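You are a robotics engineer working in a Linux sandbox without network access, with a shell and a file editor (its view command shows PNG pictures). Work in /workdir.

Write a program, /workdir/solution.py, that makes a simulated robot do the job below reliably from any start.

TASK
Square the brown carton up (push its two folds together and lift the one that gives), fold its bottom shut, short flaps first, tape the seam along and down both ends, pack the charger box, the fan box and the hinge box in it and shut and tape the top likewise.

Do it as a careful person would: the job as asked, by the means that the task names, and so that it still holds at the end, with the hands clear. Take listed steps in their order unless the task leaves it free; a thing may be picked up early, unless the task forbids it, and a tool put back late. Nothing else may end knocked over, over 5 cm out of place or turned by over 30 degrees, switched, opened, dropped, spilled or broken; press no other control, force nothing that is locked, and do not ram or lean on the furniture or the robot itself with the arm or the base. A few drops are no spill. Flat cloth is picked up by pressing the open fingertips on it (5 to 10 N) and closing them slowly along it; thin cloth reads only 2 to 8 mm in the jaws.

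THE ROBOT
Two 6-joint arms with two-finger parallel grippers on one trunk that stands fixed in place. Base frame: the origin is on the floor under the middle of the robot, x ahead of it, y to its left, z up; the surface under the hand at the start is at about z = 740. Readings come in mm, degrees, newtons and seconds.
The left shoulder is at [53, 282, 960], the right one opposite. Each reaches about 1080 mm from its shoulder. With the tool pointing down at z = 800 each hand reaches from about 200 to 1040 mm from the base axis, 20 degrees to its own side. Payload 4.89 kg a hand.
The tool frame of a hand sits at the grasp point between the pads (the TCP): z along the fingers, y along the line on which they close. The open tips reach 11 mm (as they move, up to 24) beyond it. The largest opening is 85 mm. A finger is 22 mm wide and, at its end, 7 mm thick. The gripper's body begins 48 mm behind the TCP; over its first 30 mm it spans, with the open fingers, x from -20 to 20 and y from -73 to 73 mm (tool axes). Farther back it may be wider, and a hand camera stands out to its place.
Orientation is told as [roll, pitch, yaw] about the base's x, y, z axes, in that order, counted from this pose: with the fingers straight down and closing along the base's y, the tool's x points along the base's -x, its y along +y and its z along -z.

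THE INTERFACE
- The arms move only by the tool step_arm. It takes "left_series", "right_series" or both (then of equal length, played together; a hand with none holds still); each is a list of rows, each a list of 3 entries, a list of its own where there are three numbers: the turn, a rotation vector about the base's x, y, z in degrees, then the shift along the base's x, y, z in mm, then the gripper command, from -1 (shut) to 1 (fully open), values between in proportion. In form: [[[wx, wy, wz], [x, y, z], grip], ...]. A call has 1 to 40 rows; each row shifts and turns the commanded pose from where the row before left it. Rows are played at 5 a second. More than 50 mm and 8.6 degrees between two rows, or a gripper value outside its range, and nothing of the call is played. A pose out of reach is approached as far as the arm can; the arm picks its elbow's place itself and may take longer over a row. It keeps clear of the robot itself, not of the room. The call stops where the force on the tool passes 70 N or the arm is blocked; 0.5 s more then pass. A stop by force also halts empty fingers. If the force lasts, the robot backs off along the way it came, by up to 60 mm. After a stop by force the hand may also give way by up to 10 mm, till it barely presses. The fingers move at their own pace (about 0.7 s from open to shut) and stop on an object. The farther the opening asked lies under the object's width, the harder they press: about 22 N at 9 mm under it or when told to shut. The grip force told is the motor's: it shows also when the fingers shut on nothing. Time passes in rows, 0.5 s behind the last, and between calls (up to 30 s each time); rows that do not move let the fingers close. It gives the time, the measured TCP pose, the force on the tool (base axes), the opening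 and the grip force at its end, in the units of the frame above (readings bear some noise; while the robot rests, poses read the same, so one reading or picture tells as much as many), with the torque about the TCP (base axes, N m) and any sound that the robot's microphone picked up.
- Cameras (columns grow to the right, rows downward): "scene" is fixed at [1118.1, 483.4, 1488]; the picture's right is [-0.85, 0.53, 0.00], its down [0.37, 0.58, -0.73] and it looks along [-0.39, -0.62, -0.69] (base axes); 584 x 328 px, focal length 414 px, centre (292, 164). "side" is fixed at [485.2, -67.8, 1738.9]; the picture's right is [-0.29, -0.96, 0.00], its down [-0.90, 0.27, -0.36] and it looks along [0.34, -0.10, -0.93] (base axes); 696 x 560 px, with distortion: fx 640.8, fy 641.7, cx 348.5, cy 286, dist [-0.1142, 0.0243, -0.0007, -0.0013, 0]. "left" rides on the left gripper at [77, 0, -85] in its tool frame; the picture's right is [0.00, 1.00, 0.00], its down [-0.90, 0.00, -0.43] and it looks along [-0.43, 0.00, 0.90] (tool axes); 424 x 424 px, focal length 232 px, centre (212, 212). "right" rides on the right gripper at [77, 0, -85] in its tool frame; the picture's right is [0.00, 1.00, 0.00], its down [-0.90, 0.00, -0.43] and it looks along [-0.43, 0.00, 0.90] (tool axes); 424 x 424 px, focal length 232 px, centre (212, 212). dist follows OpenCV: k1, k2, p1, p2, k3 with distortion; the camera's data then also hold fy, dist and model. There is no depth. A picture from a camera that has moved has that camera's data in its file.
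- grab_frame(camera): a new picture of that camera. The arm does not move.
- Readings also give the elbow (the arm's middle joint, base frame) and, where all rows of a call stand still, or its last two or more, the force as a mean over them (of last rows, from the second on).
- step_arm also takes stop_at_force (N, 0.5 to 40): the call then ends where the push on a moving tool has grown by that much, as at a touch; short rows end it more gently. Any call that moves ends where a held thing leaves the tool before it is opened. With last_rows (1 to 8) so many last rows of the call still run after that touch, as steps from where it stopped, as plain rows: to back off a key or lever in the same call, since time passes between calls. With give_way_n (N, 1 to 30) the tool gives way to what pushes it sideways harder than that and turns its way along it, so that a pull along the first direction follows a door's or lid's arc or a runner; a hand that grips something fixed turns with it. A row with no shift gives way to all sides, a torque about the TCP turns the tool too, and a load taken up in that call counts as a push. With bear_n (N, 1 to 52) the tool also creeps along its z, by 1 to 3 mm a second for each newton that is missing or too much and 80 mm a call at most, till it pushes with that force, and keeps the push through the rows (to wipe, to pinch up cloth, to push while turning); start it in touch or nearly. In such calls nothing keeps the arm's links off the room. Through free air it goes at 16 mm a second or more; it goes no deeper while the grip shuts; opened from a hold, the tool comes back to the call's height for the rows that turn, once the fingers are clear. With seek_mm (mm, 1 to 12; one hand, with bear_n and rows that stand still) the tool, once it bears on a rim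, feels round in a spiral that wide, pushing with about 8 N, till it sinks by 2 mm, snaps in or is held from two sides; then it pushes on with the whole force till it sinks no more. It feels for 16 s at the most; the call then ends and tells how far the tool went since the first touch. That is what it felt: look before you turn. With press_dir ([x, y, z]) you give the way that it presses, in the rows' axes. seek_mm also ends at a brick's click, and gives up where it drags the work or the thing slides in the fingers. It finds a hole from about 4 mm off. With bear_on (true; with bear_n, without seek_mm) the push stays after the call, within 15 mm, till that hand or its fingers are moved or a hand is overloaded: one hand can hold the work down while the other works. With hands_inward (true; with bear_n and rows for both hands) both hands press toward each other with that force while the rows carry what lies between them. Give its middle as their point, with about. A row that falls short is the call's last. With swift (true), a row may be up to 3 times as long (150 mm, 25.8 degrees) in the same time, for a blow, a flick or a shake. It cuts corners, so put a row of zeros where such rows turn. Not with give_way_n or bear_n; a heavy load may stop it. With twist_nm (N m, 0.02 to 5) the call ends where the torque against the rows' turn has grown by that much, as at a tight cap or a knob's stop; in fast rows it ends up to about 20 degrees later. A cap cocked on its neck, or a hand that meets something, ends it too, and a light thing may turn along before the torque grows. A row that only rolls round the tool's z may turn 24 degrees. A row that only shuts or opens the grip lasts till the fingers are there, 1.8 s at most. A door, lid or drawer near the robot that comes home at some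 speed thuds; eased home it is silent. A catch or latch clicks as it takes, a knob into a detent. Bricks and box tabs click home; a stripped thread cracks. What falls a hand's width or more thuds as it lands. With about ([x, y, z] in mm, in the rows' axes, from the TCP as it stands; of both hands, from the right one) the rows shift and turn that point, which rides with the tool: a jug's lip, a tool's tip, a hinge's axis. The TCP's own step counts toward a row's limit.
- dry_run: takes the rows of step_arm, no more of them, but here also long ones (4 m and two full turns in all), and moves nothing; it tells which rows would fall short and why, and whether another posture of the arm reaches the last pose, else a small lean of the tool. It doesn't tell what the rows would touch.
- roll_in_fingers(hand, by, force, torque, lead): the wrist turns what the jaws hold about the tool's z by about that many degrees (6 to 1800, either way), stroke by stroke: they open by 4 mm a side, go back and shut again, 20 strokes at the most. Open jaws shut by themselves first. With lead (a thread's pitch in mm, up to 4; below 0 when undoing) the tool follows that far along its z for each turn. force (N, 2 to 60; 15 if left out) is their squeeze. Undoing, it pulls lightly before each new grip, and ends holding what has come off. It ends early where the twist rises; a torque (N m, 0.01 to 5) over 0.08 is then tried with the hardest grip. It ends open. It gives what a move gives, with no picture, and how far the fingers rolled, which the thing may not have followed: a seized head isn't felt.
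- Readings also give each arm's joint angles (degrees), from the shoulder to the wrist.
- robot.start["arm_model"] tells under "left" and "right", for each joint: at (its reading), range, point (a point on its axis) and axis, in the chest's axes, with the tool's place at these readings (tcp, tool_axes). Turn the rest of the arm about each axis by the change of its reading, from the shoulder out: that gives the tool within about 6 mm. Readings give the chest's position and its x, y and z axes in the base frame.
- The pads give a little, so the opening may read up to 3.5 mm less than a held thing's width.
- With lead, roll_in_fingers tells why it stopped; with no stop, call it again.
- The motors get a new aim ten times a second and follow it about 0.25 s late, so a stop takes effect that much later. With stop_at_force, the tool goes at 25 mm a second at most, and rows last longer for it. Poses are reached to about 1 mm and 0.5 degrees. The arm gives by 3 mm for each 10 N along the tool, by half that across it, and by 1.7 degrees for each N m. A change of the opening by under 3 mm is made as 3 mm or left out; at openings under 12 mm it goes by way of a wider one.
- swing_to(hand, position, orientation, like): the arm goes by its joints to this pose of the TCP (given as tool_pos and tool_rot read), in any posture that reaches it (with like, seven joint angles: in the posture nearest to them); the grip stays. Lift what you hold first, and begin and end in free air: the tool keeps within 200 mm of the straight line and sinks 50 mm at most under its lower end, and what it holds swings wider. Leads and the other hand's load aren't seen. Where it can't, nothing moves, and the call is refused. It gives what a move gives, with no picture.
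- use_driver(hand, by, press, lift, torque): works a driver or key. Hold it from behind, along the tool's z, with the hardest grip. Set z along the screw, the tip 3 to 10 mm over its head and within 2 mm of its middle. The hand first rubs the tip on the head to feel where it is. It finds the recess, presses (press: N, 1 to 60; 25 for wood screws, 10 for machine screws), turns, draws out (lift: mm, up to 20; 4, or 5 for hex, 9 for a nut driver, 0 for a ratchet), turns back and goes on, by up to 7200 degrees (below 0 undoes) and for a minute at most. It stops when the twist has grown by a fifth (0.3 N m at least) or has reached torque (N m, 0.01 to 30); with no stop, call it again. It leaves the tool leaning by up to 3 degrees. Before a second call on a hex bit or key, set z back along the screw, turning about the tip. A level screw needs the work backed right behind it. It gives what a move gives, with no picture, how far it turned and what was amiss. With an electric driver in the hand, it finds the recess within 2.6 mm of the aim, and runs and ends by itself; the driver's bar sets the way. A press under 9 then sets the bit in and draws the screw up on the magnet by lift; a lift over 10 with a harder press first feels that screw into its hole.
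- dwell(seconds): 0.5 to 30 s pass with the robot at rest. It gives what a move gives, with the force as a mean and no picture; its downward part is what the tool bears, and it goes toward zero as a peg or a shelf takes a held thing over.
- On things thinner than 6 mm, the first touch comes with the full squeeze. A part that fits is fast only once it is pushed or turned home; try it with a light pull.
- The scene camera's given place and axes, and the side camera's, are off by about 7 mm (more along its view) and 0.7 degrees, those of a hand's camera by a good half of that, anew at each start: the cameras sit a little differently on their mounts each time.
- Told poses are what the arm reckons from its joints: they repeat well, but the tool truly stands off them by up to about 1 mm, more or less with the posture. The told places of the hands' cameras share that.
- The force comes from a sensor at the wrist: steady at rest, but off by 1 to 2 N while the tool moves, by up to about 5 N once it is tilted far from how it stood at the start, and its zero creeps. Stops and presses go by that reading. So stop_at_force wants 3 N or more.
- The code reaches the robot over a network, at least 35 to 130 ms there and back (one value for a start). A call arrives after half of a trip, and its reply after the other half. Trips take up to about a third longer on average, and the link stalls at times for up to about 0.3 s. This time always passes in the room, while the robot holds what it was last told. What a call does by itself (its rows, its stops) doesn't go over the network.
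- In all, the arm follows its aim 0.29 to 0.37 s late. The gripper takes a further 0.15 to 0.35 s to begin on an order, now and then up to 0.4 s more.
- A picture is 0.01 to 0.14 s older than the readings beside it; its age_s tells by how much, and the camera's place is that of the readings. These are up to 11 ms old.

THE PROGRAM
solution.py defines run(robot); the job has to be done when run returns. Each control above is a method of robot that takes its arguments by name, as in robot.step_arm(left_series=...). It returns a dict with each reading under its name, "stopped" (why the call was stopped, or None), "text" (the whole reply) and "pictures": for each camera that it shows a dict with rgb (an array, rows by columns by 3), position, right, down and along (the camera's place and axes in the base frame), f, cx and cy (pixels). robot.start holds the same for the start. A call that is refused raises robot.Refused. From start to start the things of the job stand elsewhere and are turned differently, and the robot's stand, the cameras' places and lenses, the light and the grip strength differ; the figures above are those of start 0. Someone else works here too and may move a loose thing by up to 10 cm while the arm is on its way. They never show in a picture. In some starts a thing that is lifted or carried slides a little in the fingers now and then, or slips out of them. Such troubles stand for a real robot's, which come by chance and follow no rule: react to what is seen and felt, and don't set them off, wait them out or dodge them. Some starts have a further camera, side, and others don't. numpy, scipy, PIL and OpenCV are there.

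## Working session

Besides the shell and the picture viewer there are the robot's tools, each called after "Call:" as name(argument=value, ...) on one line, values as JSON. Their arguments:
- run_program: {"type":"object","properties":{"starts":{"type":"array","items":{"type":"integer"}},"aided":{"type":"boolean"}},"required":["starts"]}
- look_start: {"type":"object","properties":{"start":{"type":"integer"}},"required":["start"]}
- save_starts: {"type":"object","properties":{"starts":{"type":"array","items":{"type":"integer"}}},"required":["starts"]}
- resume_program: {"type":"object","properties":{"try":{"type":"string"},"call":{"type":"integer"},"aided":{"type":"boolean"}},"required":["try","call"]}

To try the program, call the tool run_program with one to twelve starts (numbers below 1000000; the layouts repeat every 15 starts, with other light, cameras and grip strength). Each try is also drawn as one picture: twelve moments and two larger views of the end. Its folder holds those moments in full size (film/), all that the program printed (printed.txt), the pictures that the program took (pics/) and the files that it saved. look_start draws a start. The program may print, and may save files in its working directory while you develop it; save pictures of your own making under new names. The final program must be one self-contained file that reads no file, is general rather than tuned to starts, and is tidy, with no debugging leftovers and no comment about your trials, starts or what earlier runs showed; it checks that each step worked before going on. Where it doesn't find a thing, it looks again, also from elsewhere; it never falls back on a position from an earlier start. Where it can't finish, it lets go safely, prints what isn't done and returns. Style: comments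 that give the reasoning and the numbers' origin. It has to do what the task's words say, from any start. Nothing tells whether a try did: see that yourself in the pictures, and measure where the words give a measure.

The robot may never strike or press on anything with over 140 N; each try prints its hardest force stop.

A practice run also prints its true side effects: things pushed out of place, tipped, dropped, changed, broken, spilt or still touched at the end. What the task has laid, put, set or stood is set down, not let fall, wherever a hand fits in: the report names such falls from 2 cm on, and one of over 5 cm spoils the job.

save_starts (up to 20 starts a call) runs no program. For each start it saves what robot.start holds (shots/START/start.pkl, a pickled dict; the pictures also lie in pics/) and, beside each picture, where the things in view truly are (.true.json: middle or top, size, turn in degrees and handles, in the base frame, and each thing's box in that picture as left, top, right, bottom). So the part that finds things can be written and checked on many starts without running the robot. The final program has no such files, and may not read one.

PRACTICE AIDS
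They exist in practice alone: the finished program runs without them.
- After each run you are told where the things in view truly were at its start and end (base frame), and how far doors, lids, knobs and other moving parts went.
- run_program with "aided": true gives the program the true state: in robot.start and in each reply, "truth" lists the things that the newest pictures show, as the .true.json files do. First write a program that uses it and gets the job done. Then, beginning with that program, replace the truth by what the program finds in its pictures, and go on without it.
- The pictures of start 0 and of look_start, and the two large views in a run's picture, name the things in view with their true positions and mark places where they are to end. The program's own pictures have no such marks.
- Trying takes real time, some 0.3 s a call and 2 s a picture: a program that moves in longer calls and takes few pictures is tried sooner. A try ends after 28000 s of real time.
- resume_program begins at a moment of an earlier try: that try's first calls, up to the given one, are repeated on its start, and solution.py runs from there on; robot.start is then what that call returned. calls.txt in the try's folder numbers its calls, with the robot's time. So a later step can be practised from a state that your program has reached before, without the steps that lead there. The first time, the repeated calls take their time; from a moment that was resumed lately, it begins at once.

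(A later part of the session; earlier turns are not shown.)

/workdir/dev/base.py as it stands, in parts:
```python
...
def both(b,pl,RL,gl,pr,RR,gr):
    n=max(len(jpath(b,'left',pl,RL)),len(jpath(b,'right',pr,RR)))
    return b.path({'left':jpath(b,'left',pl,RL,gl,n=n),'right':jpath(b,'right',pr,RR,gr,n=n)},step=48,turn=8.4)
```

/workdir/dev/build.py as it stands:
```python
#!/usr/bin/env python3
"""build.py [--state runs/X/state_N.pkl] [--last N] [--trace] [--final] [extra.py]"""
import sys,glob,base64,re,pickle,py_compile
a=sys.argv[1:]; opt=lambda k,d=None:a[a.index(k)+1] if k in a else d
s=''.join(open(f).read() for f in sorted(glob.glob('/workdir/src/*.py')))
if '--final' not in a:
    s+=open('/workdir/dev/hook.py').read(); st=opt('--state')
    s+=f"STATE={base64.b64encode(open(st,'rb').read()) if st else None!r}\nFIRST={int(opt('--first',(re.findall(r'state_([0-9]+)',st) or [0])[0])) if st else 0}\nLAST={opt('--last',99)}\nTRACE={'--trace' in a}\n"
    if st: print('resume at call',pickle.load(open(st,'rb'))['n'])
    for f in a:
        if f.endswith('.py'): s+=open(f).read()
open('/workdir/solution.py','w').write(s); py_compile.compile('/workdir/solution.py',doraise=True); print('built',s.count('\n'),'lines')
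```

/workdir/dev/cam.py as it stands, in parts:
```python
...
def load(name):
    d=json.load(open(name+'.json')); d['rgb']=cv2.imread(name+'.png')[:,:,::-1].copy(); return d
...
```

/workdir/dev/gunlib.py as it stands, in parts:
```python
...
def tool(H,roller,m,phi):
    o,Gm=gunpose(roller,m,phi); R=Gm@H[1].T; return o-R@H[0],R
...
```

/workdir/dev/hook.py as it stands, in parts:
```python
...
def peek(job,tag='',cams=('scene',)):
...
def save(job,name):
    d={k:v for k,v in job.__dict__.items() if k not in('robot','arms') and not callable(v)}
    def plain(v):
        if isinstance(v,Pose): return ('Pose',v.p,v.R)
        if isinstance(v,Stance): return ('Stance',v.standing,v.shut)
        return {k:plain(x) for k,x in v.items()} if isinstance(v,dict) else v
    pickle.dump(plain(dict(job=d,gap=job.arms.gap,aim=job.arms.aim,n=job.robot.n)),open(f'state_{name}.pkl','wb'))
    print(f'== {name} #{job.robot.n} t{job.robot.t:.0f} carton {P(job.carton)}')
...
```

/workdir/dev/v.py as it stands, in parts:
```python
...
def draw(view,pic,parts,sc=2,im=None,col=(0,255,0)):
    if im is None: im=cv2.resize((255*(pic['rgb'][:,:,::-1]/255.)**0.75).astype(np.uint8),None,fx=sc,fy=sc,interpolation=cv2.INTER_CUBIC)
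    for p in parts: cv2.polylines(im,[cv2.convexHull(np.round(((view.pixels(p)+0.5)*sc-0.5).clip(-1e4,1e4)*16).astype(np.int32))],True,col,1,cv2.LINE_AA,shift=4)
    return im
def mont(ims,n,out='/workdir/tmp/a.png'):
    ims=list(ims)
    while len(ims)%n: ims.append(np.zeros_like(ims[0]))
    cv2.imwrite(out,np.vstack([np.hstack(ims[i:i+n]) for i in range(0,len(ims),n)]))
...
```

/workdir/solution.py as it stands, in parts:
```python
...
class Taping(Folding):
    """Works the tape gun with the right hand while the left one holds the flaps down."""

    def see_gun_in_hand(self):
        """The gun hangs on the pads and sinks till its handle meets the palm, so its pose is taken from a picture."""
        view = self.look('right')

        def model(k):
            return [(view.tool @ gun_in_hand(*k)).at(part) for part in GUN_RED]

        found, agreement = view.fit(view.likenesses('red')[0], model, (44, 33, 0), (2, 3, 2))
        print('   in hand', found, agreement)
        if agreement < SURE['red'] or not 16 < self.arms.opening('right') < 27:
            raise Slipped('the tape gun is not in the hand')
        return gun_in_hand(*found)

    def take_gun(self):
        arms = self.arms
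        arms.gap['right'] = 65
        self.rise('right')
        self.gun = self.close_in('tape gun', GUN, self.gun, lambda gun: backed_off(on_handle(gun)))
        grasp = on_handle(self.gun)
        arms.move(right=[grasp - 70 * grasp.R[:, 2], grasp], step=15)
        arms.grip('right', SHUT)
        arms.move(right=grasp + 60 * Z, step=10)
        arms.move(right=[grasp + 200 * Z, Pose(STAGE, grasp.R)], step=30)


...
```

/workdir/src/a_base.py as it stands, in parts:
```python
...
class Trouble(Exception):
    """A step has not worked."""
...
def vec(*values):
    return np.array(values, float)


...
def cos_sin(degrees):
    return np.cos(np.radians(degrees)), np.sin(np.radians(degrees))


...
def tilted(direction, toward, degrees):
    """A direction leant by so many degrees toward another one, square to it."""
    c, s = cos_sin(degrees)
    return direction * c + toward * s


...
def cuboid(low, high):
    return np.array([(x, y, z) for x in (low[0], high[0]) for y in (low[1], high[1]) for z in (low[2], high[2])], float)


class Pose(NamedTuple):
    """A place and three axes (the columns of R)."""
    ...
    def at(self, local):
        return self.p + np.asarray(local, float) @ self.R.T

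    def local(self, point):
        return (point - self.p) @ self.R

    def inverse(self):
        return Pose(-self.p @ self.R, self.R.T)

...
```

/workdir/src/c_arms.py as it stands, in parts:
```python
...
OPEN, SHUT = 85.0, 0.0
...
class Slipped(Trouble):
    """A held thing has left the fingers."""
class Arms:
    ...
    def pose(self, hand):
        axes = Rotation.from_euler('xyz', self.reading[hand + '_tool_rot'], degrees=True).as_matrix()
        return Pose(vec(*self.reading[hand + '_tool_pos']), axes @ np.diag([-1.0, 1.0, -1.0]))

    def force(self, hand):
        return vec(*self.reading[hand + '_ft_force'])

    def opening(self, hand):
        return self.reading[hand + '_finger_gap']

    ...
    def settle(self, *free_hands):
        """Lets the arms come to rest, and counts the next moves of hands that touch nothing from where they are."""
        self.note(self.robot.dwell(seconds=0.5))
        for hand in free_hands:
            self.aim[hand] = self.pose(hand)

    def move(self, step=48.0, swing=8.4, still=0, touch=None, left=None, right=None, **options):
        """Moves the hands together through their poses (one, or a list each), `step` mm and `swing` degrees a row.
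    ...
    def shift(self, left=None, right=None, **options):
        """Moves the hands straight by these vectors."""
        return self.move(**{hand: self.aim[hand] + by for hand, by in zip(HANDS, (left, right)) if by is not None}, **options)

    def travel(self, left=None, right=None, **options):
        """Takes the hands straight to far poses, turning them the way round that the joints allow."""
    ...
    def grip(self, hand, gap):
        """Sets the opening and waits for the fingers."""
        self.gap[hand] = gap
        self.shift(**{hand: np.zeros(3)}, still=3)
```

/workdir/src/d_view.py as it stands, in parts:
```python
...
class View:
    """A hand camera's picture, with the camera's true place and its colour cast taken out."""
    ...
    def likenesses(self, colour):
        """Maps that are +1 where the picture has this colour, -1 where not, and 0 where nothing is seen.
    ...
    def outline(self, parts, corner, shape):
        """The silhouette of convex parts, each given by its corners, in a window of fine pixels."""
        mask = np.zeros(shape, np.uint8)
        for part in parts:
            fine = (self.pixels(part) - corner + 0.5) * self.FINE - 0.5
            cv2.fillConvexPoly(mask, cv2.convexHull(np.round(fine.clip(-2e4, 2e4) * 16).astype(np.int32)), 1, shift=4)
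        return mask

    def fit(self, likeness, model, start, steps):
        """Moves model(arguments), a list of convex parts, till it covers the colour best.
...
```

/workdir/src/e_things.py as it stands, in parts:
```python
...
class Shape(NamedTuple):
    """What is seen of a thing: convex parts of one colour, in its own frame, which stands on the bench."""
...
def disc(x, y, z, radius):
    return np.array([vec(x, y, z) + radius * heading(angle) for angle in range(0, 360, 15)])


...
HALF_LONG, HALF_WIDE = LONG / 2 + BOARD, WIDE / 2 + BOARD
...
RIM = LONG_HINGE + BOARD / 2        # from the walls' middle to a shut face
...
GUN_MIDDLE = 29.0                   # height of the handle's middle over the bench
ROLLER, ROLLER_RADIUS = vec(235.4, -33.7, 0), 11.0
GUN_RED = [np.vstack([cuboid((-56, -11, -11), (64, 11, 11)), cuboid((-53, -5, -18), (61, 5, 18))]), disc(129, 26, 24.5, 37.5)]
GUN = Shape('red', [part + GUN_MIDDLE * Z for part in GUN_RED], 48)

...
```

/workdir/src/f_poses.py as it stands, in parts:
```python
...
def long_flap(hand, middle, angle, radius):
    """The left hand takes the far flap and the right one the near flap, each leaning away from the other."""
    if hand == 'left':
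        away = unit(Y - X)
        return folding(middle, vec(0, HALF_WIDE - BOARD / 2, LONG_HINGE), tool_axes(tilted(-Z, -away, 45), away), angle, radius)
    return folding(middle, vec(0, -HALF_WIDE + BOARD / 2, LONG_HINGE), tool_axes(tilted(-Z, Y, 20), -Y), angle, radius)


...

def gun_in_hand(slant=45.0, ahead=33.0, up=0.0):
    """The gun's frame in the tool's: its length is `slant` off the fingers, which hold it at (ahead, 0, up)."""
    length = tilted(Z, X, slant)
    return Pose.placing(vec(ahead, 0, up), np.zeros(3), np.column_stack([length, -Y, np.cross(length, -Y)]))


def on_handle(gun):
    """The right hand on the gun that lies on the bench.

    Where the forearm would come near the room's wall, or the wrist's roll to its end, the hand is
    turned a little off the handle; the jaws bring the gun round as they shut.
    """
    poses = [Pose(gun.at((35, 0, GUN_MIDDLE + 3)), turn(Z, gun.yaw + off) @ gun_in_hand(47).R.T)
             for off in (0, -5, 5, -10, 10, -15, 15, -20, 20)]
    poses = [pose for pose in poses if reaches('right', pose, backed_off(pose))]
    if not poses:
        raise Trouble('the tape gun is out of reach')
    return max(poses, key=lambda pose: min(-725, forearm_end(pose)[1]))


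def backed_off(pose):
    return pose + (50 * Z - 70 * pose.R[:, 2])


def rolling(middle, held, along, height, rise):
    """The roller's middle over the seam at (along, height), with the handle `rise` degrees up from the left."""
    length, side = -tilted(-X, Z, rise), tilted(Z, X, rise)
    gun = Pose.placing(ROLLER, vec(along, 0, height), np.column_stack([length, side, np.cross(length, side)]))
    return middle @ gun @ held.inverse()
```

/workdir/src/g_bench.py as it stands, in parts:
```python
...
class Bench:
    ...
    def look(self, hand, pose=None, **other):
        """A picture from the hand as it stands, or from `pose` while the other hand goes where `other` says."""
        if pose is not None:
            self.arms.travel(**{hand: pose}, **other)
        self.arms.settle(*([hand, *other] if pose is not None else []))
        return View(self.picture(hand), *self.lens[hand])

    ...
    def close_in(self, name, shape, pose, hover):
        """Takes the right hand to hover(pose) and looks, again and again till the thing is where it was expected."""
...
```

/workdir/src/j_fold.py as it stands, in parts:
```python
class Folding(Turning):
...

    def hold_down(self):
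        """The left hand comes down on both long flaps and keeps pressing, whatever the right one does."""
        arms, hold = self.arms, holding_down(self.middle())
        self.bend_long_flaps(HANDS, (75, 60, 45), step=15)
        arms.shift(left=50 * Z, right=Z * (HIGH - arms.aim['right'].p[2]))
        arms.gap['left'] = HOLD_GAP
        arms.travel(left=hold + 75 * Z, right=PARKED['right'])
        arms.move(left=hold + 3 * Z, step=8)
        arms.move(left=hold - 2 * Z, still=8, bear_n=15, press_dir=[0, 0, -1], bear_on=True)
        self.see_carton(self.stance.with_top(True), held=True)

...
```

Call:
resume_program(try="038_start3", call=82, aided=true)

```text
start 3: the program ran to its end; ended at 227 s after 33 calls; force stops 0; side effects: carton back bottom is still touched; carton front bottom is still touched; tape gun is still touched; picture: runs/039_start3/film.png
truly, at the start (base frame, mm): brown carton middle [808.0, -178.0, 742.0], turned -115.0 degrees; charger box middle [686.0, 28.0, 758.0], turned -158.0 degrees; brown carton inside top [767.0, -159.0, 818.0], turned -115.0 degrees; fan box middle [855.0, 14.0, 752.0], turned -34.0 degrees; hinge box middle [1001.0, 53.0, 753.0], turned 27.0 degrees; brown carton back bottom flap middle [665.0, -277.0, 751.0], turned to 0.0 degrees (shut 90.0, open 0.0); brown carton back wall middle [745.0, -314.0, 751.0], turned to 178.0 degrees (shut 90.0, open 0.0); brown carton back top flap middle [826.0, -351.0, 751.0], turned to 0.0 degrees (shut 90.0, open 0.0); brown carton front bottom flap middle [727.0, -141.0, 742.0], turned to 0.0 degrees (shut 90.0, open 0.0); brown carton left bottom flap middle [745.0, -110.0, 748.0], turned to 0.0 degrees (shut 90.0, open 0.0); brown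 carton left wall middle [822.0, -146.0, 748.0], turned to 2.0 degrees (shut 90.0, open 0.0); green plug middle [836.0, 160.0, 746.0], turned 1.0 degrees; brown carton front top flap middle [889.0, -215.0, 742.0], turned to 0.0 degrees (shut 90.0, open 0.0); white plug middle [866.0, 184.0, 746.0], turned 1.0 degrees; brown carton left top flap middle [900.0, -181.0, 748.0], turned to 0.0 degrees (shut 90.0, open 0.0)
truly, at the end (base frame, mm): brown carton middle [672.0, -284.0, 866.0], turned -40.0 degrees; charger box middle [686.0, 28.0, 758.0], turned -158.0 degrees; brown carton inside top [722.0, -226.0, 911.0], turned -40.0 degrees; fan box middle [855.0, 14.0, 752.0], turned -34.0 degrees; hinge box middle [1001.0, 53.0, 753.0], turned 27.0 degrees; brown carton left bottom flap middle [666.0, -181.0, 905.0], turned to 102.4 degrees (shut 90.0, open 0.0); brown carton front bottom flap middle [697.0, -255.0, 917.0], turned to 90.6 degrees (shut 90.0, open 0.0); brown carton left wall middle [639.0, -156.0, 866.0], turned to 87.4 degrees (shut 90.0, open 0.0); red tape gun middle [656.0, -422.0, 1105.0], turned 129.0 degrees; brown carton back bottom flap middle [752.0, -200.0, 917.0], turned to 90.6 degrees (shut 90.0, open 0.0); brown carton back wall middle [776.0, -171.0, 866.0], turned to 92.6 degrees (shut 90.0, open 0.0); brown carton right bottom flap middle [782.0, -274.0, 906.0], turned to 101.5 degrees (shut 90.0, open 0.0); brown carton left top flap middle [639.0, -156.0, 782.0], turned to -0.0 degrees (shut 90.0, open 0.0); brown carton front top flap middle [673.0, -284.0, 778.0], turned to 0.5 degrees (shut 90.0, open 0.0); brown carton back top flap middle [776.0, -171.0, 778.0], turned to 0.5 degrees (shut 90.0, open 0.0); brown carton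 right wall middle [810.0, -299.0, 866.0], turned to 87.4 degrees (shut 90.0, open 0.0)
truly, parts that move: brown carton back bottom flap turns from 90 (shut) to 0 (open) degrees: 0 at the start, 0 to 90.6 on the way, 90.6 at the end; brown carton back wall turns from 90 (shut) to 0 (open) degrees: 178 at the start, 89.8 to 178 on the way, 92.6 at the end; brown carton back top flap turns from 90 (shut) to 0 (open) degrees: 0 at the start, -0.7 to 0.5 on the way, 0.5 at the end; brown carton front bottom flap turns from 90 (shut) to 0 (open) degrees: 0 at the start, 0 to 90.6 on the way, 90.6 at the end; brown carton left bottom flap turns from 90 (shut) to 0 (open) degrees: 0 at the start, 0 to 170.7 on the way, 102.4 at the end; brown carton left wall turns from 90 (shut) to 0 (open) degrees: 2 at the start, 2 to 90.2 on the way, 87.4 at the end; brown carton front top flap turns from 90 (shut) to 0 (open) degrees: 0 at the start, 0 to 1.5 on the way, 0.5 at the end; brown carton left top flap turns from 90 (shut) to 0 (open) degrees: 0 at the start, 0 to 0 on the way, -0 at the end
   #83 t192 r[ 741.7 -650.7  873.4] F[ 0.1 -1.2  0.1] g66 
   #85 search_bench red (755,-655,13.5) q0.86
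   #86 t196 r[ 789.1 -646.8  771.1] F[ 0.5 -1.5  0.5] g66 
   #87 t199 r[ 788.7 -646.6  771.5] F[-0.3 -1.   0. ] g22 
   #88 t200 r[ 788.7 -646.3  831.4] F[ 0.3 -1.1 -4.2] g22 
   #89 t204 r[ 650.  -424.6 1163.8] F[ 0.5 -1.4 -4.5] g22 
   in hand [45.1 36.7 -0.3] 0.8612045421757661
  <a> #95 t206 c[673.0, -284.0, 866.0] yaw-40.0 tilt90 kbf=91 ktf=0 kw=93 fbf=91 ftf=0 lbf=102 ltf=-0 lw=87 rbf=102 rw=87 
  gun (array([-28.4,   0. , -22.7]), array([ 39.7, -17.5,  40.9]), {'name': 'red tape gun', 'centre': [706.0, -404.0, 1161.0], 'size': [307.0, 125.0, 58.0], 'yaw': 4.0, 'tilt': 0, 'foot_top_z': [1132.0, 1190.0], 'handles': [[614.0, -427.0, 1161.0]]}) 22.0 43.6
   #96 t214 r[ 650.8 -424.3 1163.1] F[ 0.5 -3.2 -5.3] g22 
   in hand [42.  33.6  2.7] 0.8404139259457195
17 [ 2.6 -1.3 -5.7]
  <17> #102 t216 c[672.0, -284.0, 866.0] yaw-40.0 tilt90 kbf=91 ktf=0 kw=93 fbf=91 lbf=102 ltf=-0 lw=87 rbf=102 rw=87 
  gun (array([-25.7,  -1.1, -25.2]), array([ 36.7, -18.5,  44.1]), {'name': 'red tape gun', 'centre': [700.0, -459.0, 1164.0], 'size': [307.0, 125.0, 58.0], 'yaw': -37.0, 'tilt': 91, 'foot_top_z': [1059.0, 1269.0], 'handles': [[625.0, -402.0, 1175.0]]}) 22.0 43.6
   #103 t218 r[ 649.9 -424.5 1163.9] F[ 1.8 -2.1 -5.8] g22 
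   in hand [43.9 29.4  9.3] 0.7618513527968083
50 [ 2.8 -0.9 -5.8]
   #106 t222 r[ 649.9 -425.  1163.6] F[ 0.6 -2.4 -6. ] g22 
   in hand [43.3 31.   6.8] 0.7569310205467636
85 [ 2.1 -1.2 -6.1]
   #109 t225 r[ 650.2 -424.6 1164. ] F[ 1.8 -3.2 -6.7] g22 
   in hand [43.4 30.5  7.7] 0.7348192479511337
105 [ 3.6 -1.4 -6.7]
  <105> #115 t226 c[672.0, -284.0, 866.0] yaw-40.0 tilt90 kbf=91 ktf=0 kw=93 fbf=91 ftf=0 lbf=102 ltf=-0 lw=87 rbf=102 rw=87 
  gun (array([-26.4,  -0.3, -24.9]), array([ 35.8, -17.8,  43.9]), {'name': 'red tape gun', 'centre': [656.0, -422.0, 1105.0], 'size': [307.0, 125.0, 58.0], 'yaw': 129.0, 'tilt': 93, 'foot_top_z': [939.0, 1270.0], 'handles': [[658.0, -430.0, 1199.0]]}) 22.0 43.6
== g #115 t226 carton (721,-225,-40.3)
```

```bash
cd /workdir && cat > tmp/t.py <<'E'
exec(open('dev/v.py').read())
ims=[]
for tag in('a','17','105'):
    pic,lens,t=pickle.load(open(f'runs/039_start3/gun_{tag}.pkl','rb')); v=View(pic,*lens)
    hd=v.tool.local(vec(*t['handles'][0])); c=v.tool.local(vec(*t['centre'])); u=c-hd; psi=np.degrees(np.arctan2(u[0],u[2]))
    L=tilted(Z,X,psi); N=np.cross(L,-Y); print(tag,psi,-hd@L,-hd@N,u)
    H=gun_in_hand(psi,-hd@L,-hd@N)
    im=draw(v,pic,[(v.tool@H).at(p) for p in GUN_RED+[disc(235.4,-33.7,25,11)]]); ims.append(im)
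mont(ims[::2],2)
E
python3 tmp/t.py
```

```text
a 47.028099180263425 36.6585457028453 2.434341078393331 [ 68.2 -17.4  63.6]
17 42.11322880660906 35.837513288170086 1.5116210863012385 [ 62.5 -17.4  69.1]
105 42.213166056834325 36.2423433993149 2.070779627780837 [ 62.3 -17.6  68.7]
```

View /workdir/tmp/a.png

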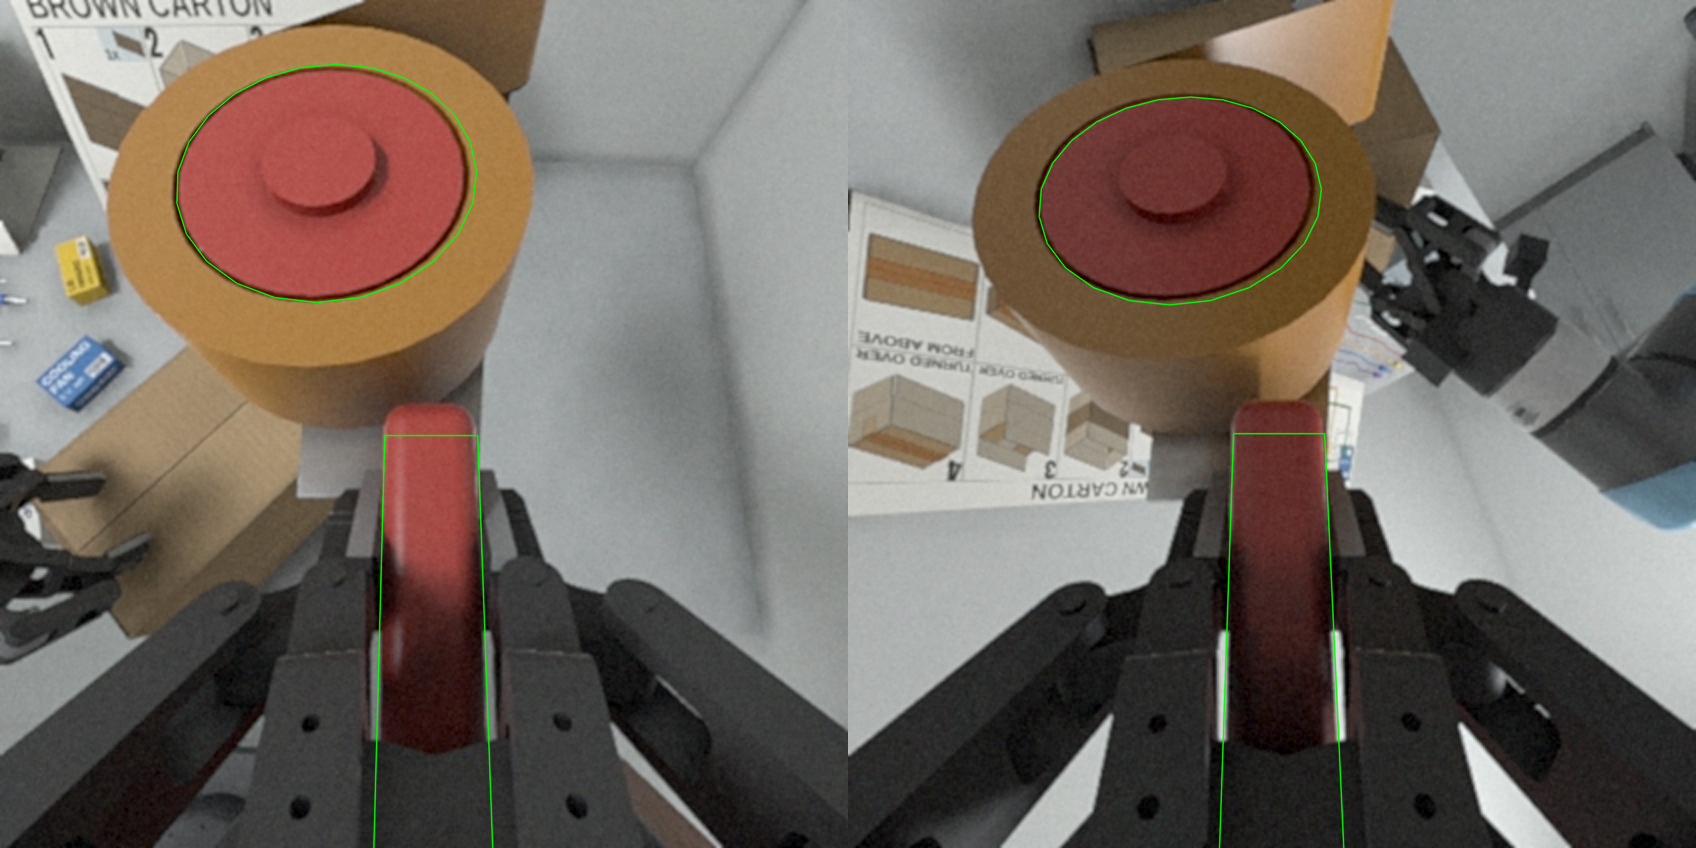

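```bash
cd /workdir && cat > tmp/t.py <<'E'
exec(open('dev/v.py').read())
D=[]
for tag in('a','17','105'):
    pic,lens,t=pickle.load(open(f'runs/039_start3/gun_{tag}.pkl','rb')); v=View(pic,*lens)
    hd=v.tool.local(vec(*t['handles'][0])); c=v.tool.local(vec(*t['centre'])); u=c-hd; psi=np.degrees(np.arctan2(u[0],u[2]))
    L=tilted(Z,X,psi); N=np.cross(L,-Y); k=(psi,-hd@L,-hd@N); H=gun_in_hand(*k); D.append((v,k,H))
    lk=v.likenesses('red')[0]
    print(tag,*v.fit(lk,lambda a:[(v.tool@H).at(disc(a[0],a[1],24.5,a[2]))],(129,26,36),(2,2,1)), end=' ')
    print(*v.fit(lk,lambda a:[(v.tool@H).at(np.vstack([cuboid((45,-11,-11),(a[0]+3,11,11)),cuboid((45,-5,-18),(a[0],5,18))]))],(66,),(2,)), 'chroma',v.chroma[95,140].round(2).tolist())
for R,front in((36.2,68),):
  for nm,parts in(('hub',[disc(129.3,26.8,24.5,R)]),('both',[disc(129.3,26.8,24.5,R),np.vstack([cuboid((45,-11,-11),(front+3,11,11)),cuboid((45,-5,-18),(front,5,18))])])):
    for v,k,H in D:
        f,q=v.fit(v.likenesses('red')[0],lambda a:[(v.tool@gun_in_hand(*a)).at(p) for p in parts],(44,33,0),(2,3,2))
        print(nm,f-k,round(q,2),'roller err',H.local(gun_in_hand(*f).at(ROLLER))-ROLLER)
E
python3 tmp/t.py
```

```text
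a [128.4  27.5  36. ] 0.9932602647747227 [69.5] 0.6711619405547655 chroma [0.9800000190734863, -0.07999999821186066]
17 [129.2  27.5  36.6] 0.9909845059022852 [68.7] 0.6384666757003792 chroma [0.7300000190734863, -0.07000000029802322]
105 [130.   27.6  36.6] 0.990144107528611 [68.6] 0.6876149534534695 chroma [0.9200000166893005, -0.09000000357627869]
hub [-1.3  2.2 -3.2] 0.98 roller err [-2.3  0.  -1.4]
hub [ 0.   1.7 -1.3] 0.99 roller err [-1.7  0.   1.4]
hub [-0.4  1.2 -2.2] 0.98 roller err [-1.3  0.   0.9]
both [-1.5  2.5 -3.7] 0.86 roller err [-2.6  0.  -1.6]
both [-0.4  2.3 -2.5] 0.86 roller err [-2.3  0.   1. ]
both [-0.8  1.9 -3.3] 0.88 roller err [-1.9  0.   0.5]
```

```bash
cd /workdir && python3 - <<'E'
s=open('src/e_things.py').read()
s=s.replace('''GUN_RED = [np.vstack([cuboid((-56, -11, -11), (64, 11, 11)), cuboid((-53, -5, -18), (61, 5, 18))]), disc(129, 26, 24.5, 37.5)]
GUN = Shape('red', [part + GUN_MIDDLE * Z for part in GUN_RED], 48)''','''HANDLE = np.vstack([cuboid((-56, -11, -11), (64, 11, 11)), cuboid((-53, -5, -18), (61, 5, 18))])
HUB = disc(129.2, 27.5, 24.5, 36.4)
GUN = Shape('red', [HANDLE + GUN_MIDDLE * Z, HUB + GUN_MIDDLE * Z], 48)''')
open('src/e_things.py','w').write(s)
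s=open('src/j_fold.py').read()
s=s.replace('''        arms.move(left=hold - 2 * Z, still=8, bear_n=15, press_dir=[0, 0, -1], bear_on=True)
''','''        self.keep_pressing(hold)
''').replace('''    def hold_down(self):
        """The left hand comes down on both long flaps and keeps pressing, whatever the right one does."""''','''    def keep_pressing(self, pose):
        """The left hand bears down at this pose, and goes on doing so whatever the right one does."""
        self.arms.move(left=pose - 2 * Z, still=8, bear_n=15, press_dir=[0, 0, -1], bear_on=True)

    def hold_down(self):
        """Lets the long flaps spring half way back; then the left hand comes down on both."""''')
open('src/j_fold.py','w').write(s)
E
cat > src/k_tape.py <<'E'


STAGE = vec(650, -425, 1165)        # here the hand can swing the gun right round
ON_WALL, ON_TOP = 6.5, 10.0         # the roller's push: the tape sticks from about 4.5 N on
SPRING = 1.7                        # N for each mm that the roller is sent into the card
TAIL = 58.0                         # how far down the ends the roller goes


class Taping(Folding):
    """Works the tape gun with the right hand while the left one holds the flaps down."""

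    def see_gun_in_hand(self):
        """The gun sinks between the pads till its handle meets the palm, so its pose is taken from its hub's outline."""
        view = self.look('right')
        found, agreement = view.fit(view.likenesses('red')[0], lambda k: [(view.tool @ gun_in_hand(*k)).at(HUB)], (44, 35, 2), (2, 3, 2))
        print('   in hand', found, agreement)
        if agreement < 0.85 or not 16 < self.arms.opening('right') < 27:
            raise Slipped('the tape gun is not in the hand')
        return gun_in_hand(*found)

    def take_gun(self):
        arms = self.arms
        arms.gap['right'] = 65
        self.rise('right')
        grasp = on_handle(self.close_in('tape gun', GUN, self.gun, lambda gun: backed_off(on_handle(gun))))
        arms.move(right=[grasp - 70 * grasp.R[:, 2], grasp], step=15)
        arms.grip('right', SHUT)
        self.gun = grasp @ gun_in_hand() - GUN_MIDDLE * Z
        arms.move(right=grasp + 60 * Z, step=10)
        arms.move(right=[grasp + 200 * Z, Pose(STAGE, grasp.R)], step=30)

    def put_gun_back(self):
        arms = self.arms
        arms.travel(right=Pose(STAGE, on_handle(self.gun).R))
        lying = (self.gun + GUN_MIDDLE * Z) @ self.see_gun_in_hand().inverse()
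        arms.move(right=[lying + 200 * Z, lying + 14 * Z], step=30)
        arms.move(right=lying - 8 * Z, step=2, touch=4)
        arms.grip('right', 65)
        arms.move(right=[arms.aim['right'] - 70 * lying.R[:, 2], backed_off(arms.aim['right'])], step=25)

    def lay_tape(self):
        """One strip: up the right end, along the seam and down the left end."""
        arms, middle = self.arms, self.middle()
        rises, idle = (17, 60, 105), []
        for rise in rises:          # what the sensor reads with the gun in free air depends on its tilt
            arms.travel(right=Pose(STAGE, rolling(middle, gun_in_hand(), 0, 0, rise).R))
            arms.settle()
            idle.append(arms.force('right'))
        held, offset = self.see_gun_in_hand(), np.zeros(3)

        def roll(*course, **options):
            arms.move(right=[rolling(middle, held, along + offset[0], height + offset[2], rise) for along, height, rise in course],
                      **{'step': 8, 'swing': 4, **options})

        def press(station, normal, push):
            """Rolls on to the station and shifts the course till the roller presses as it should."""
            for _ in range(8):
                roll(station, still=3)
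                free = [np.interp(station[2], rises, part) for part in np.transpose(idle)]
                excess = (arms.force('right') - free) @ middle.R @ normal - push
                print('   press', station, round(excess + push, 1), offset)
                if abs(excess) < push / 6:
                    return
                offset[:] += normal * np.clip(excess / SPRING, -3, 3)
            raise Trouble('the roller does not find the carton')

        def corner(side, angles, rises):
            return [(side * (HALF_LONG - 2 + 9 * cos_sin(angle)[0]), RIM - 2 + 9 * cos_sin(angle)[1], rise) for angle, rise in zip(angles, rises)]

        end, top = HALF_LONG + ROLLER_RADIUS - ON_WALL / SPRING, RIM + ROLLER_RADIUS - ON_TOP / SPRING
        arms.travel(right=rolling(middle, held, end + 20, RIM + 60, 105))
        roll((end + 18, RIM - TAIL, 105), step=25)
        offset[0] = 4
        press((end, RIM - TAIL, 105), X, ON_WALL)
        press((end, RIM - 20, 105), X, ON_WALL)
        roll(*corner(1, (0, 30, 60, 90), (105, 105, 100, 92)))
        for along in (100, 55, 10):
            press((along, top, 85), Z, ON_TOP)

        # Half the seam now keeps the flaps down, and the left hand makes way: to the far flap, near its crease.
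        aside = long_flap('left', middle, 90, 18)
        arms.shift(left=35 * Z)
        arms.gap['left'] = SHUT
        arms.travel(left=aside + 35 * Z + 15 * middle.R[:, 1])
        arms.move(left=aside + 3 * Z, step=10)
        self.keep_pressing(aside)
        for along, rise in ((-40, 70), (-98, 42)):
            press((along, top, rise), Z, ON_TOP)
        roll(*corner(-1, (90, 60, 30, 0), (34, 27, 21, 17)))
        for depth in (14, 36, TAIL):
            press((-end, RIM - depth, 17), -X, ON_WALL)
        roll((-end - 25, RIM - TAIL, 17), (-end - 100, RIM - 20, 17), step=15)      # the strip parts at the blade
        roll((-end - 100, RIM + 120, 25), step=30)
E
sed -i 's/def gun_in_hand(slant=45.0, ahead=33.0, up=0.0)/def gun_in_hand(slant=47.0, ahead=35.0, up=3.0)/; s/gun_in_hand(47).R.T/gun_in_hand().R.T/' src/f_poses.py
cat > tmp/x.py <<'E'
def experiment(job):
    try: job.lay_tape()
    finally: peek(job,'taped',('scene','side')); print(job.arms.heard); save(job,'t')
E
python3 dev/build.py --state runs/039_start3/state_g.pkl --first 0 --trace tmp/x.py
```

```text
resume at call 115
built 1257 lines
```

Call:
resume_program(try="039_start3", call=115, aided=true)

```text
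start 3: the program ran to its end; ended at 272 s after 26 calls; force stops 0; side effects: tape gun is still touched; picture: runs/040_start3/film.png
truly, at the start (base frame, mm): brown carton middle [808.0, -178.0, 742.0], turned -115.0 degrees; charger box middle [686.0, 28.0, 758.0], turned -158.0 degrees; brown carton inside top [767.0, -159.0, 818.0], turned -115.0 degrees; fan box middle [855.0, 14.0, 752.0], turned -34.0 degrees; hinge box middle [1001.0, 53.0, 753.0], turned 27.0 degrees; brown carton back bottom flap middle [665.0, -277.0, 751.0], turned to 0.0 degrees (shut 90.0, open 0.0); brown carton back wall middle [745.0, -314.0, 751.0], turned to 178.0 degrees (shut 90.0, open 0.0); brown carton back top flap middle [826.0, -351.0, 751.0], turned to 0.0 degrees (shut 90.0, open 0.0); brown carton front bottom flap middle [727.0, -141.0, 742.0], turned to 0.0 degrees (shut 90.0, open 0.0); brown carton left bottom flap middle [745.0, -110.0, 748.0], turned to 0.0 degrees (shut 90.0, open 0.0); brown carton left wall middle [822.0, -146.0, 748.0], turned to 2.0 degrees (shut 90.0, open 0.0); green plug middle [836.0, 160.0, 746.0], turned 1.0 degrees; brown carton front top flap middle [889.0, -215.0, 742.0], turned to 0.0 degrees (shut 90.0, open 0.0); white plug middle [866.0, 184.0, 746.0], turned 1.0 degrees; brown carton left top flap middle [900.0, -181.0, 748.0], turned to 0.0 degrees (shut 90.0, open 0.0)
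truly, at the end (base frame, mm): brown carton middle [672.0, -283.0, 866.0], turned -40.0 degrees; charger box middle [686.0, 28.0, 758.0], turned -158.0 degrees; brown carton inside top [721.0, -224.0, 911.0], turned -40.0 degrees; fan box middle [855.0, 14.0, 752.0], turned -34.0 degrees; hinge box middle [1001.0, 53.0, 753.0], turned 27.0 degrees; brown carton left bottom flap middle [663.0, -176.0, 902.0], turned to 107.5 degrees (shut 90.0, open 0.0); brown carton front bottom flap middle [696.0, -254.0, 916.0], turned to 91.5 degrees (shut 90.0, open 0.0); red tape gun middle [760.0, -254.0, 1074.0], turned -39.0 degrees; brown carton back bottom flap middle [746.0, -194.0, 916.0], turned to 91.4 degrees (shut 90.0, open 0.0); brown carton left wall middle [635.0, -152.0, 866.0], turned to 90.0 degrees (shut 90.0, open 0.0); brown carton back wall middle [770.0, -165.0, 866.0], turned to 90.0 degrees (shut 90.0, open 0.0); brown carton right bottom flap middle [779.0, -273.0, 901.0], turned to 108.1 degrees (shut 90.0, open 0.0); brown carton left top flap middle [635.0, -152.0, 782.0], turned to -0.0 degrees (shut 90.0, open 0.0); brown carton right wall middle [807.0, -296.0, 866.0], turned to 90.0 degrees (shut 90.0, open 0.0); brown carton back top flap middle [770.0, -166.0, 778.0], turned to 0.8 degrees (shut 90.0, open 0.0); carton leaflet middle [1086.0, -232.0, 873.0], turned -86.0 degrees
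truly, parts that move: brown carton back bottom flap turns from 90 (shut) to 0 (open) degrees: 0 at the start, 0 to 91.4 on the way, 91.4 at the end; brown carton back wall turns from 90 (shut) to 0 (open) degrees: 178 at the start, 90 to 178 on the way, 90 at the end; brown carton back top flap turns from 90 (shut) to 0 (open) degrees: 0 at the start, 0 to 0.8 on the way, 0.8 at the end; brown carton front bottom flap turns from 90 (shut) to 0 (open) degrees: 0 at the start, 0 to 91.5 on the way, 91.5 at the end; brown carton left bottom flap turns from 90 (shut) to 0 (open) degrees: 0 at the start, 0 to 107.5 on the way, 107.5 at the end; brown carton left wall turns from 90 (shut) to 0 (open) degrees: 2 at the start, 2 to 90 on the way, 90 at the end; brown carton front top flap turns from 90 (shut) to 0 (open) degrees: 0 at the start, -0.1 to 0.6 on the way, -0.1 at the end; brown carton left top flap turns from 90 (shut) to 0 (open) degrees: 0 at the start, 0 to 0 on the way, -0 at the end
[ 650.6 -424.6 1163.9] F[ 1.1 -2.9 -6.2] g22 
   #120 t239 r[ 650.6 -424.6 1164.3] F[ 1.9 -3.1 -7. ] g22 
   in hand [47.  36.8  3.1] 0.9914323230610811
   #124 t243 r[ 891.  -370.9 1161.3] F[ 2.2 -2.9 -6.8] g22 
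   #125 t245 r[ 889.3 -370.1 1043.4] F[ 3.  -2.4 -6.4] g22 
   #126 t246 r[ 879.3 -362.3 1043.9] F[ 5.  -5.8 -6.6] g22 
   press (120.47647058823529, -5.350000000000001, 105) 4.4 [4. 0. 0.]
   #127 t248 r[ 879.  -361.3 1044.2] F[ 5.5 -6.3 -6.7] g22 
   press (120.47647058823529, -5.350000000000001, 105) 5.2 [2.8 0.  0. ]
   #128 t250 r[ 878.8 -361.2 1044.3] F[ 5.4 -6.2 -6.6] g22 
   press (120.47647058823529, -5.350000000000001, 105) 5.0 [2. 0. 0.]
   #129 t251 r[ 877.7 -360.6 1044.5] F[ 5.8 -5.7 -7.4] g22 
   press (120.47647058823529, -5.350000000000001, 105) 5.0 [1.1 0.  0. ]
   #130 t253 r[ 877.1 -360.2 1044.8] F[ 6.2 -6.9 -6.8] g22 
   press (120.47647058823529, -5.350000000000001, 105) 6.1 [0.2 0.  0. ]
   #131 >> heard: rip
   #131 t255 r[ 876.8 -360.3 1082.5] F[ 6.3 -6.4 -7.3] g22 
   press (120.47647058823529, 32.65, 105) 5.8 [0.2 0.  0. ]
   #132 >> heard: rip, rip
   #132 t258 r[ 837.9 -327.3 1125.3] F[ 7.4 -7.5 -2.7] g22 
   #133 t260 r[ 810.6 -305.  1129.2] F[ 9.1 -9.1  0.5] g22 
   press (100, 57.76764705882353, 85) 7.2 [0.2 0.  0. ]
   #134 t262 r[ 810.3 -304.9 1129.2] F[ 8.8 -9.   1.8] g22 
   press (100, 57.76764705882353, 85) 8.5 [ 0.2  0.  -1.6]
   #135 >> heard: rip
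   #135 t264 r[ 774.2 -273.  1133.7] F[ 4.2 -4.3 14.5] g22 
   press (55, 57.76764705882353, 85) 21.2 [ 0.2  0.  -1.6]
   #136 t266 r[ 774.3 -272.8 1133.6] F[ 3.7 -4.1  8.8] g22 
   press (55, 57.76764705882353, 85) 15.5 [0.2 0.  1.4]
   #137 t268 r[ 774.6 -272.2 1133.5] F[ 2.7 -4.   2.6] g22 
   press (55, 57.76764705882353, 85) 9.3 [0.2 0.  4.4]
   #138 >> heard: rip, rip
   #138 t270 r[ 739.9 -242.9 1133.6] F[ 2.4 -3.5  2.4] g22 
   press (10, 57.76764705882353, 85) 9.1 [0.2 0.  4.4]
   #139 STOP stopped in row 1 (left hand): the held thing left the tool; the commanded pose is now the measured one
   #139 t272 l[ 669.4 -185.8  962.5] F[-0.8 -0.2  0.5] g66 T
  <taped> #141 t272 c[672.0, -283.0, 866.0] yaw-40.0 tilt90 kbf=91 ktf=1 kw=90 fbf=92 ftf=-0 lbf=108 ltf=-0 lw=90 rbf=108 rw=90 
heard: ripheard: rip, ripheard: ripheard: rip, rip
== t #141 t272 carton (721,-225,-40.3)
FAILED Slipped stopped in row 1 (left hand): the held thing left the tool; the commanded pose is now the measured one #141 t272 move:250 < shift:262 < lay_tape:1160 < experiment:1256 < run:1238
```

```bash
cd /workdir && head -12 runs/040_start3/printed.txt | cut -c1-200; ls runs/040_start3/pics/*.png; cat dev/crop.py; python3 - <<'E'
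import json,glob
for f in sorted(glob.glob('/workdir/runs/040_start3/pics/*.json'))[-4:]: print(f,list(json.load(open(f)).keys()))
E
```

```text
   #116 t232 r[ 650.1 -424.7 1163.5] F[ 1.9 -3.6 -6.3] g22 
   #118 t235 r[ 650.6 -424.6 1163.9] F[ 1.1 -2.9 -6.2] g22 
   #120 t239 r[ 650.6 -424.6 1164.3] F[ 1.9 -3.1 -7. ] g22 
   in hand [47.  36.8  3.1] 0.9914323230610811
   #124 t243 r[ 891.  -370.9 1161.3] F[ 2.2 -2.9 -6.8] g22 
   #125 t245 r[ 889.3 -370.1 1043.4] F[ 3.  -2.4 -6.4] g22 
   #126 t246 r[ 879.3 -362.3 1043.9] F[ 5.  -5.8 -6.6] g22 
   press (120.47647058823529, -5.350000000000001, 105) 4.4 [4. 0. 0.]
   #127 t248 r[ 879.  -361.3 1044.2] F[ 5.5 -6.3 -6.7] g22 
   press (120.47647058823529, -5.350000000000001, 105) 5.2 [2.8 0.  0. ]
   #128 t250 r[ 878.8 -361.2 1044.3] F[ 5.4 -6.2 -6.6] g22 
   press (120.47647058823529, -5.350000000000001, 105) 5.0 [2. 0. 0.]
runs/040_start3/pics/146_right.png
runs/040_start3/pics/155_right.png
runs/040_start3/pics/174_scene.png
runs/040_start3/pics/175_side.png
#!/usr/bin/env python3
"""crop.py out cols scale file:x0,y0,x1,y1 ..."""
import sys,cv2,numpy as np,os
out,n,sc=sys.argv[1],int(sys.argv[2]),float(sys.argv[3]); ims=[]
for a in sys.argv[4:]:
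    f,r=a.split(':'); x0,y0,x1,y1=map(int,r.split(',')); im=cv2.imread(f)[y0:y1,x0:x1]
    im=cv2.resize(im,None,fx=sc,fy=sc,interpolation=cv2.INTER_CUBIC); im=(255*(im/255.)**0.7).astype(np.uint8); ims.append(im)
H=max(i.shape[0] for i in ims); W=max(i.shape[1] for i in ims)
ims=[cv2.copyMakeBorder(i,0,H-i.shape[0],0,W-i.shape[1],cv2.BORDER_CONSTANT) for i in ims]
while len(ims)%n: ims.append(np.zeros_like(ims[0]))
cv2.imwrite(out,np.vstack([np.hstack(ims[i:i+n]) for i in range(0,len(ims),n)]))
/workdir/runs/040_start3/pics/146_right.json ['position', 'right', 'down', 'along', 'f', 'cx', 'cy', 'age_s']
/workdir/runs/040_start3/pics/155_right.json ['position', 'right', 'down', 'along', 'f', 'cx', 'cy', 'age_s']
/workdir/runs/040_start3/pics/174_scene.json ['position', 'right', 'down', 'along', 'f', 'cx', 'cy', 'age_s']
/workdir/runs/040_start3/pics/175_side.json ['position', 'right', 'down', 'along', 'f', 'cx', 'cy', 'fy', 'dist', 'model', 'age_s']
```

```bash
cd /workdir && python3 dev/crop.py tmp/a.png 3 1.5 runs/040_start3/pics/155_right.png:0,0,424,424 runs/040_start3/pics/174_scene.png:220,20,520,300 runs/040_start3/pics/175_side.png:250,60,650,460; grep -n "" runs/040_start3/calls.txt | tail -8 | cut -c1-200
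```

```text
134:134 261.8 s step_arm
135:135 264.3 s step_arm
136:136 266.4 s step_arm
137:137 267.9 s step_arm
138:138 270.4 s step_arm
139:139 271.9 s step_arm
140:140 272.0 s grab_frame
141:141 272.1 s grab_frame
```

View /workdir/tmp/a.png

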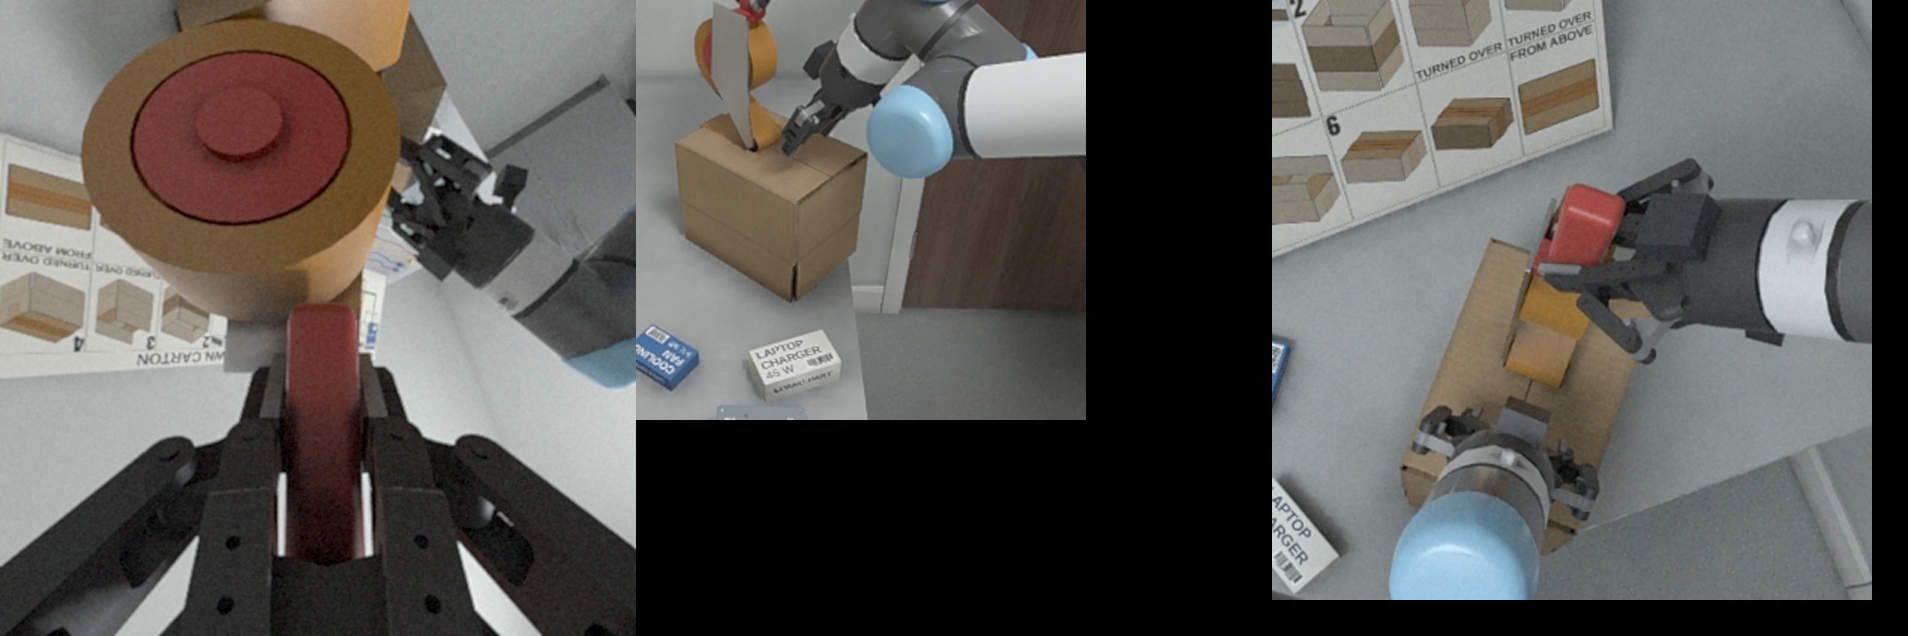

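```bash
cd /workdir && cat >> dev/hook.py <<'E'
def guntruth(job,tag):
    T=peek(job,tag,('scene','side','left','right')); t=T.get('red tape gun'); a=job.arms.pose('right')
    if t:
        hd=a.local(vec(*t['handles'][0])); u=a.local(vec(*t['centre']))-hd; psi=np.degrees(np.arctan2(u[0],u[2])); L=tilted(Z,X,psi)
        print('  gun true',vec(psi,-hd@L,-hd@np.cross(L,-Y)),'y',round(hd[1],1),u,job.arms.opening('right'))
E
cat > tmp/x.py <<'E'
def experiment(job):
    job.see_gun_in_hand(); guntruth(job,'a'); print(job.arms.pose('right').p, job.arms.force('right'))
    job.arms.shift(right=12*Z); job.see_gun_in_hand(); guntruth(job,'b')
E
python3 dev/build.py --state runs/040_start3/state_t.pkl --first 0 --trace tmp/x.py
```

```text
resume at call 141
built 1262 lines
```

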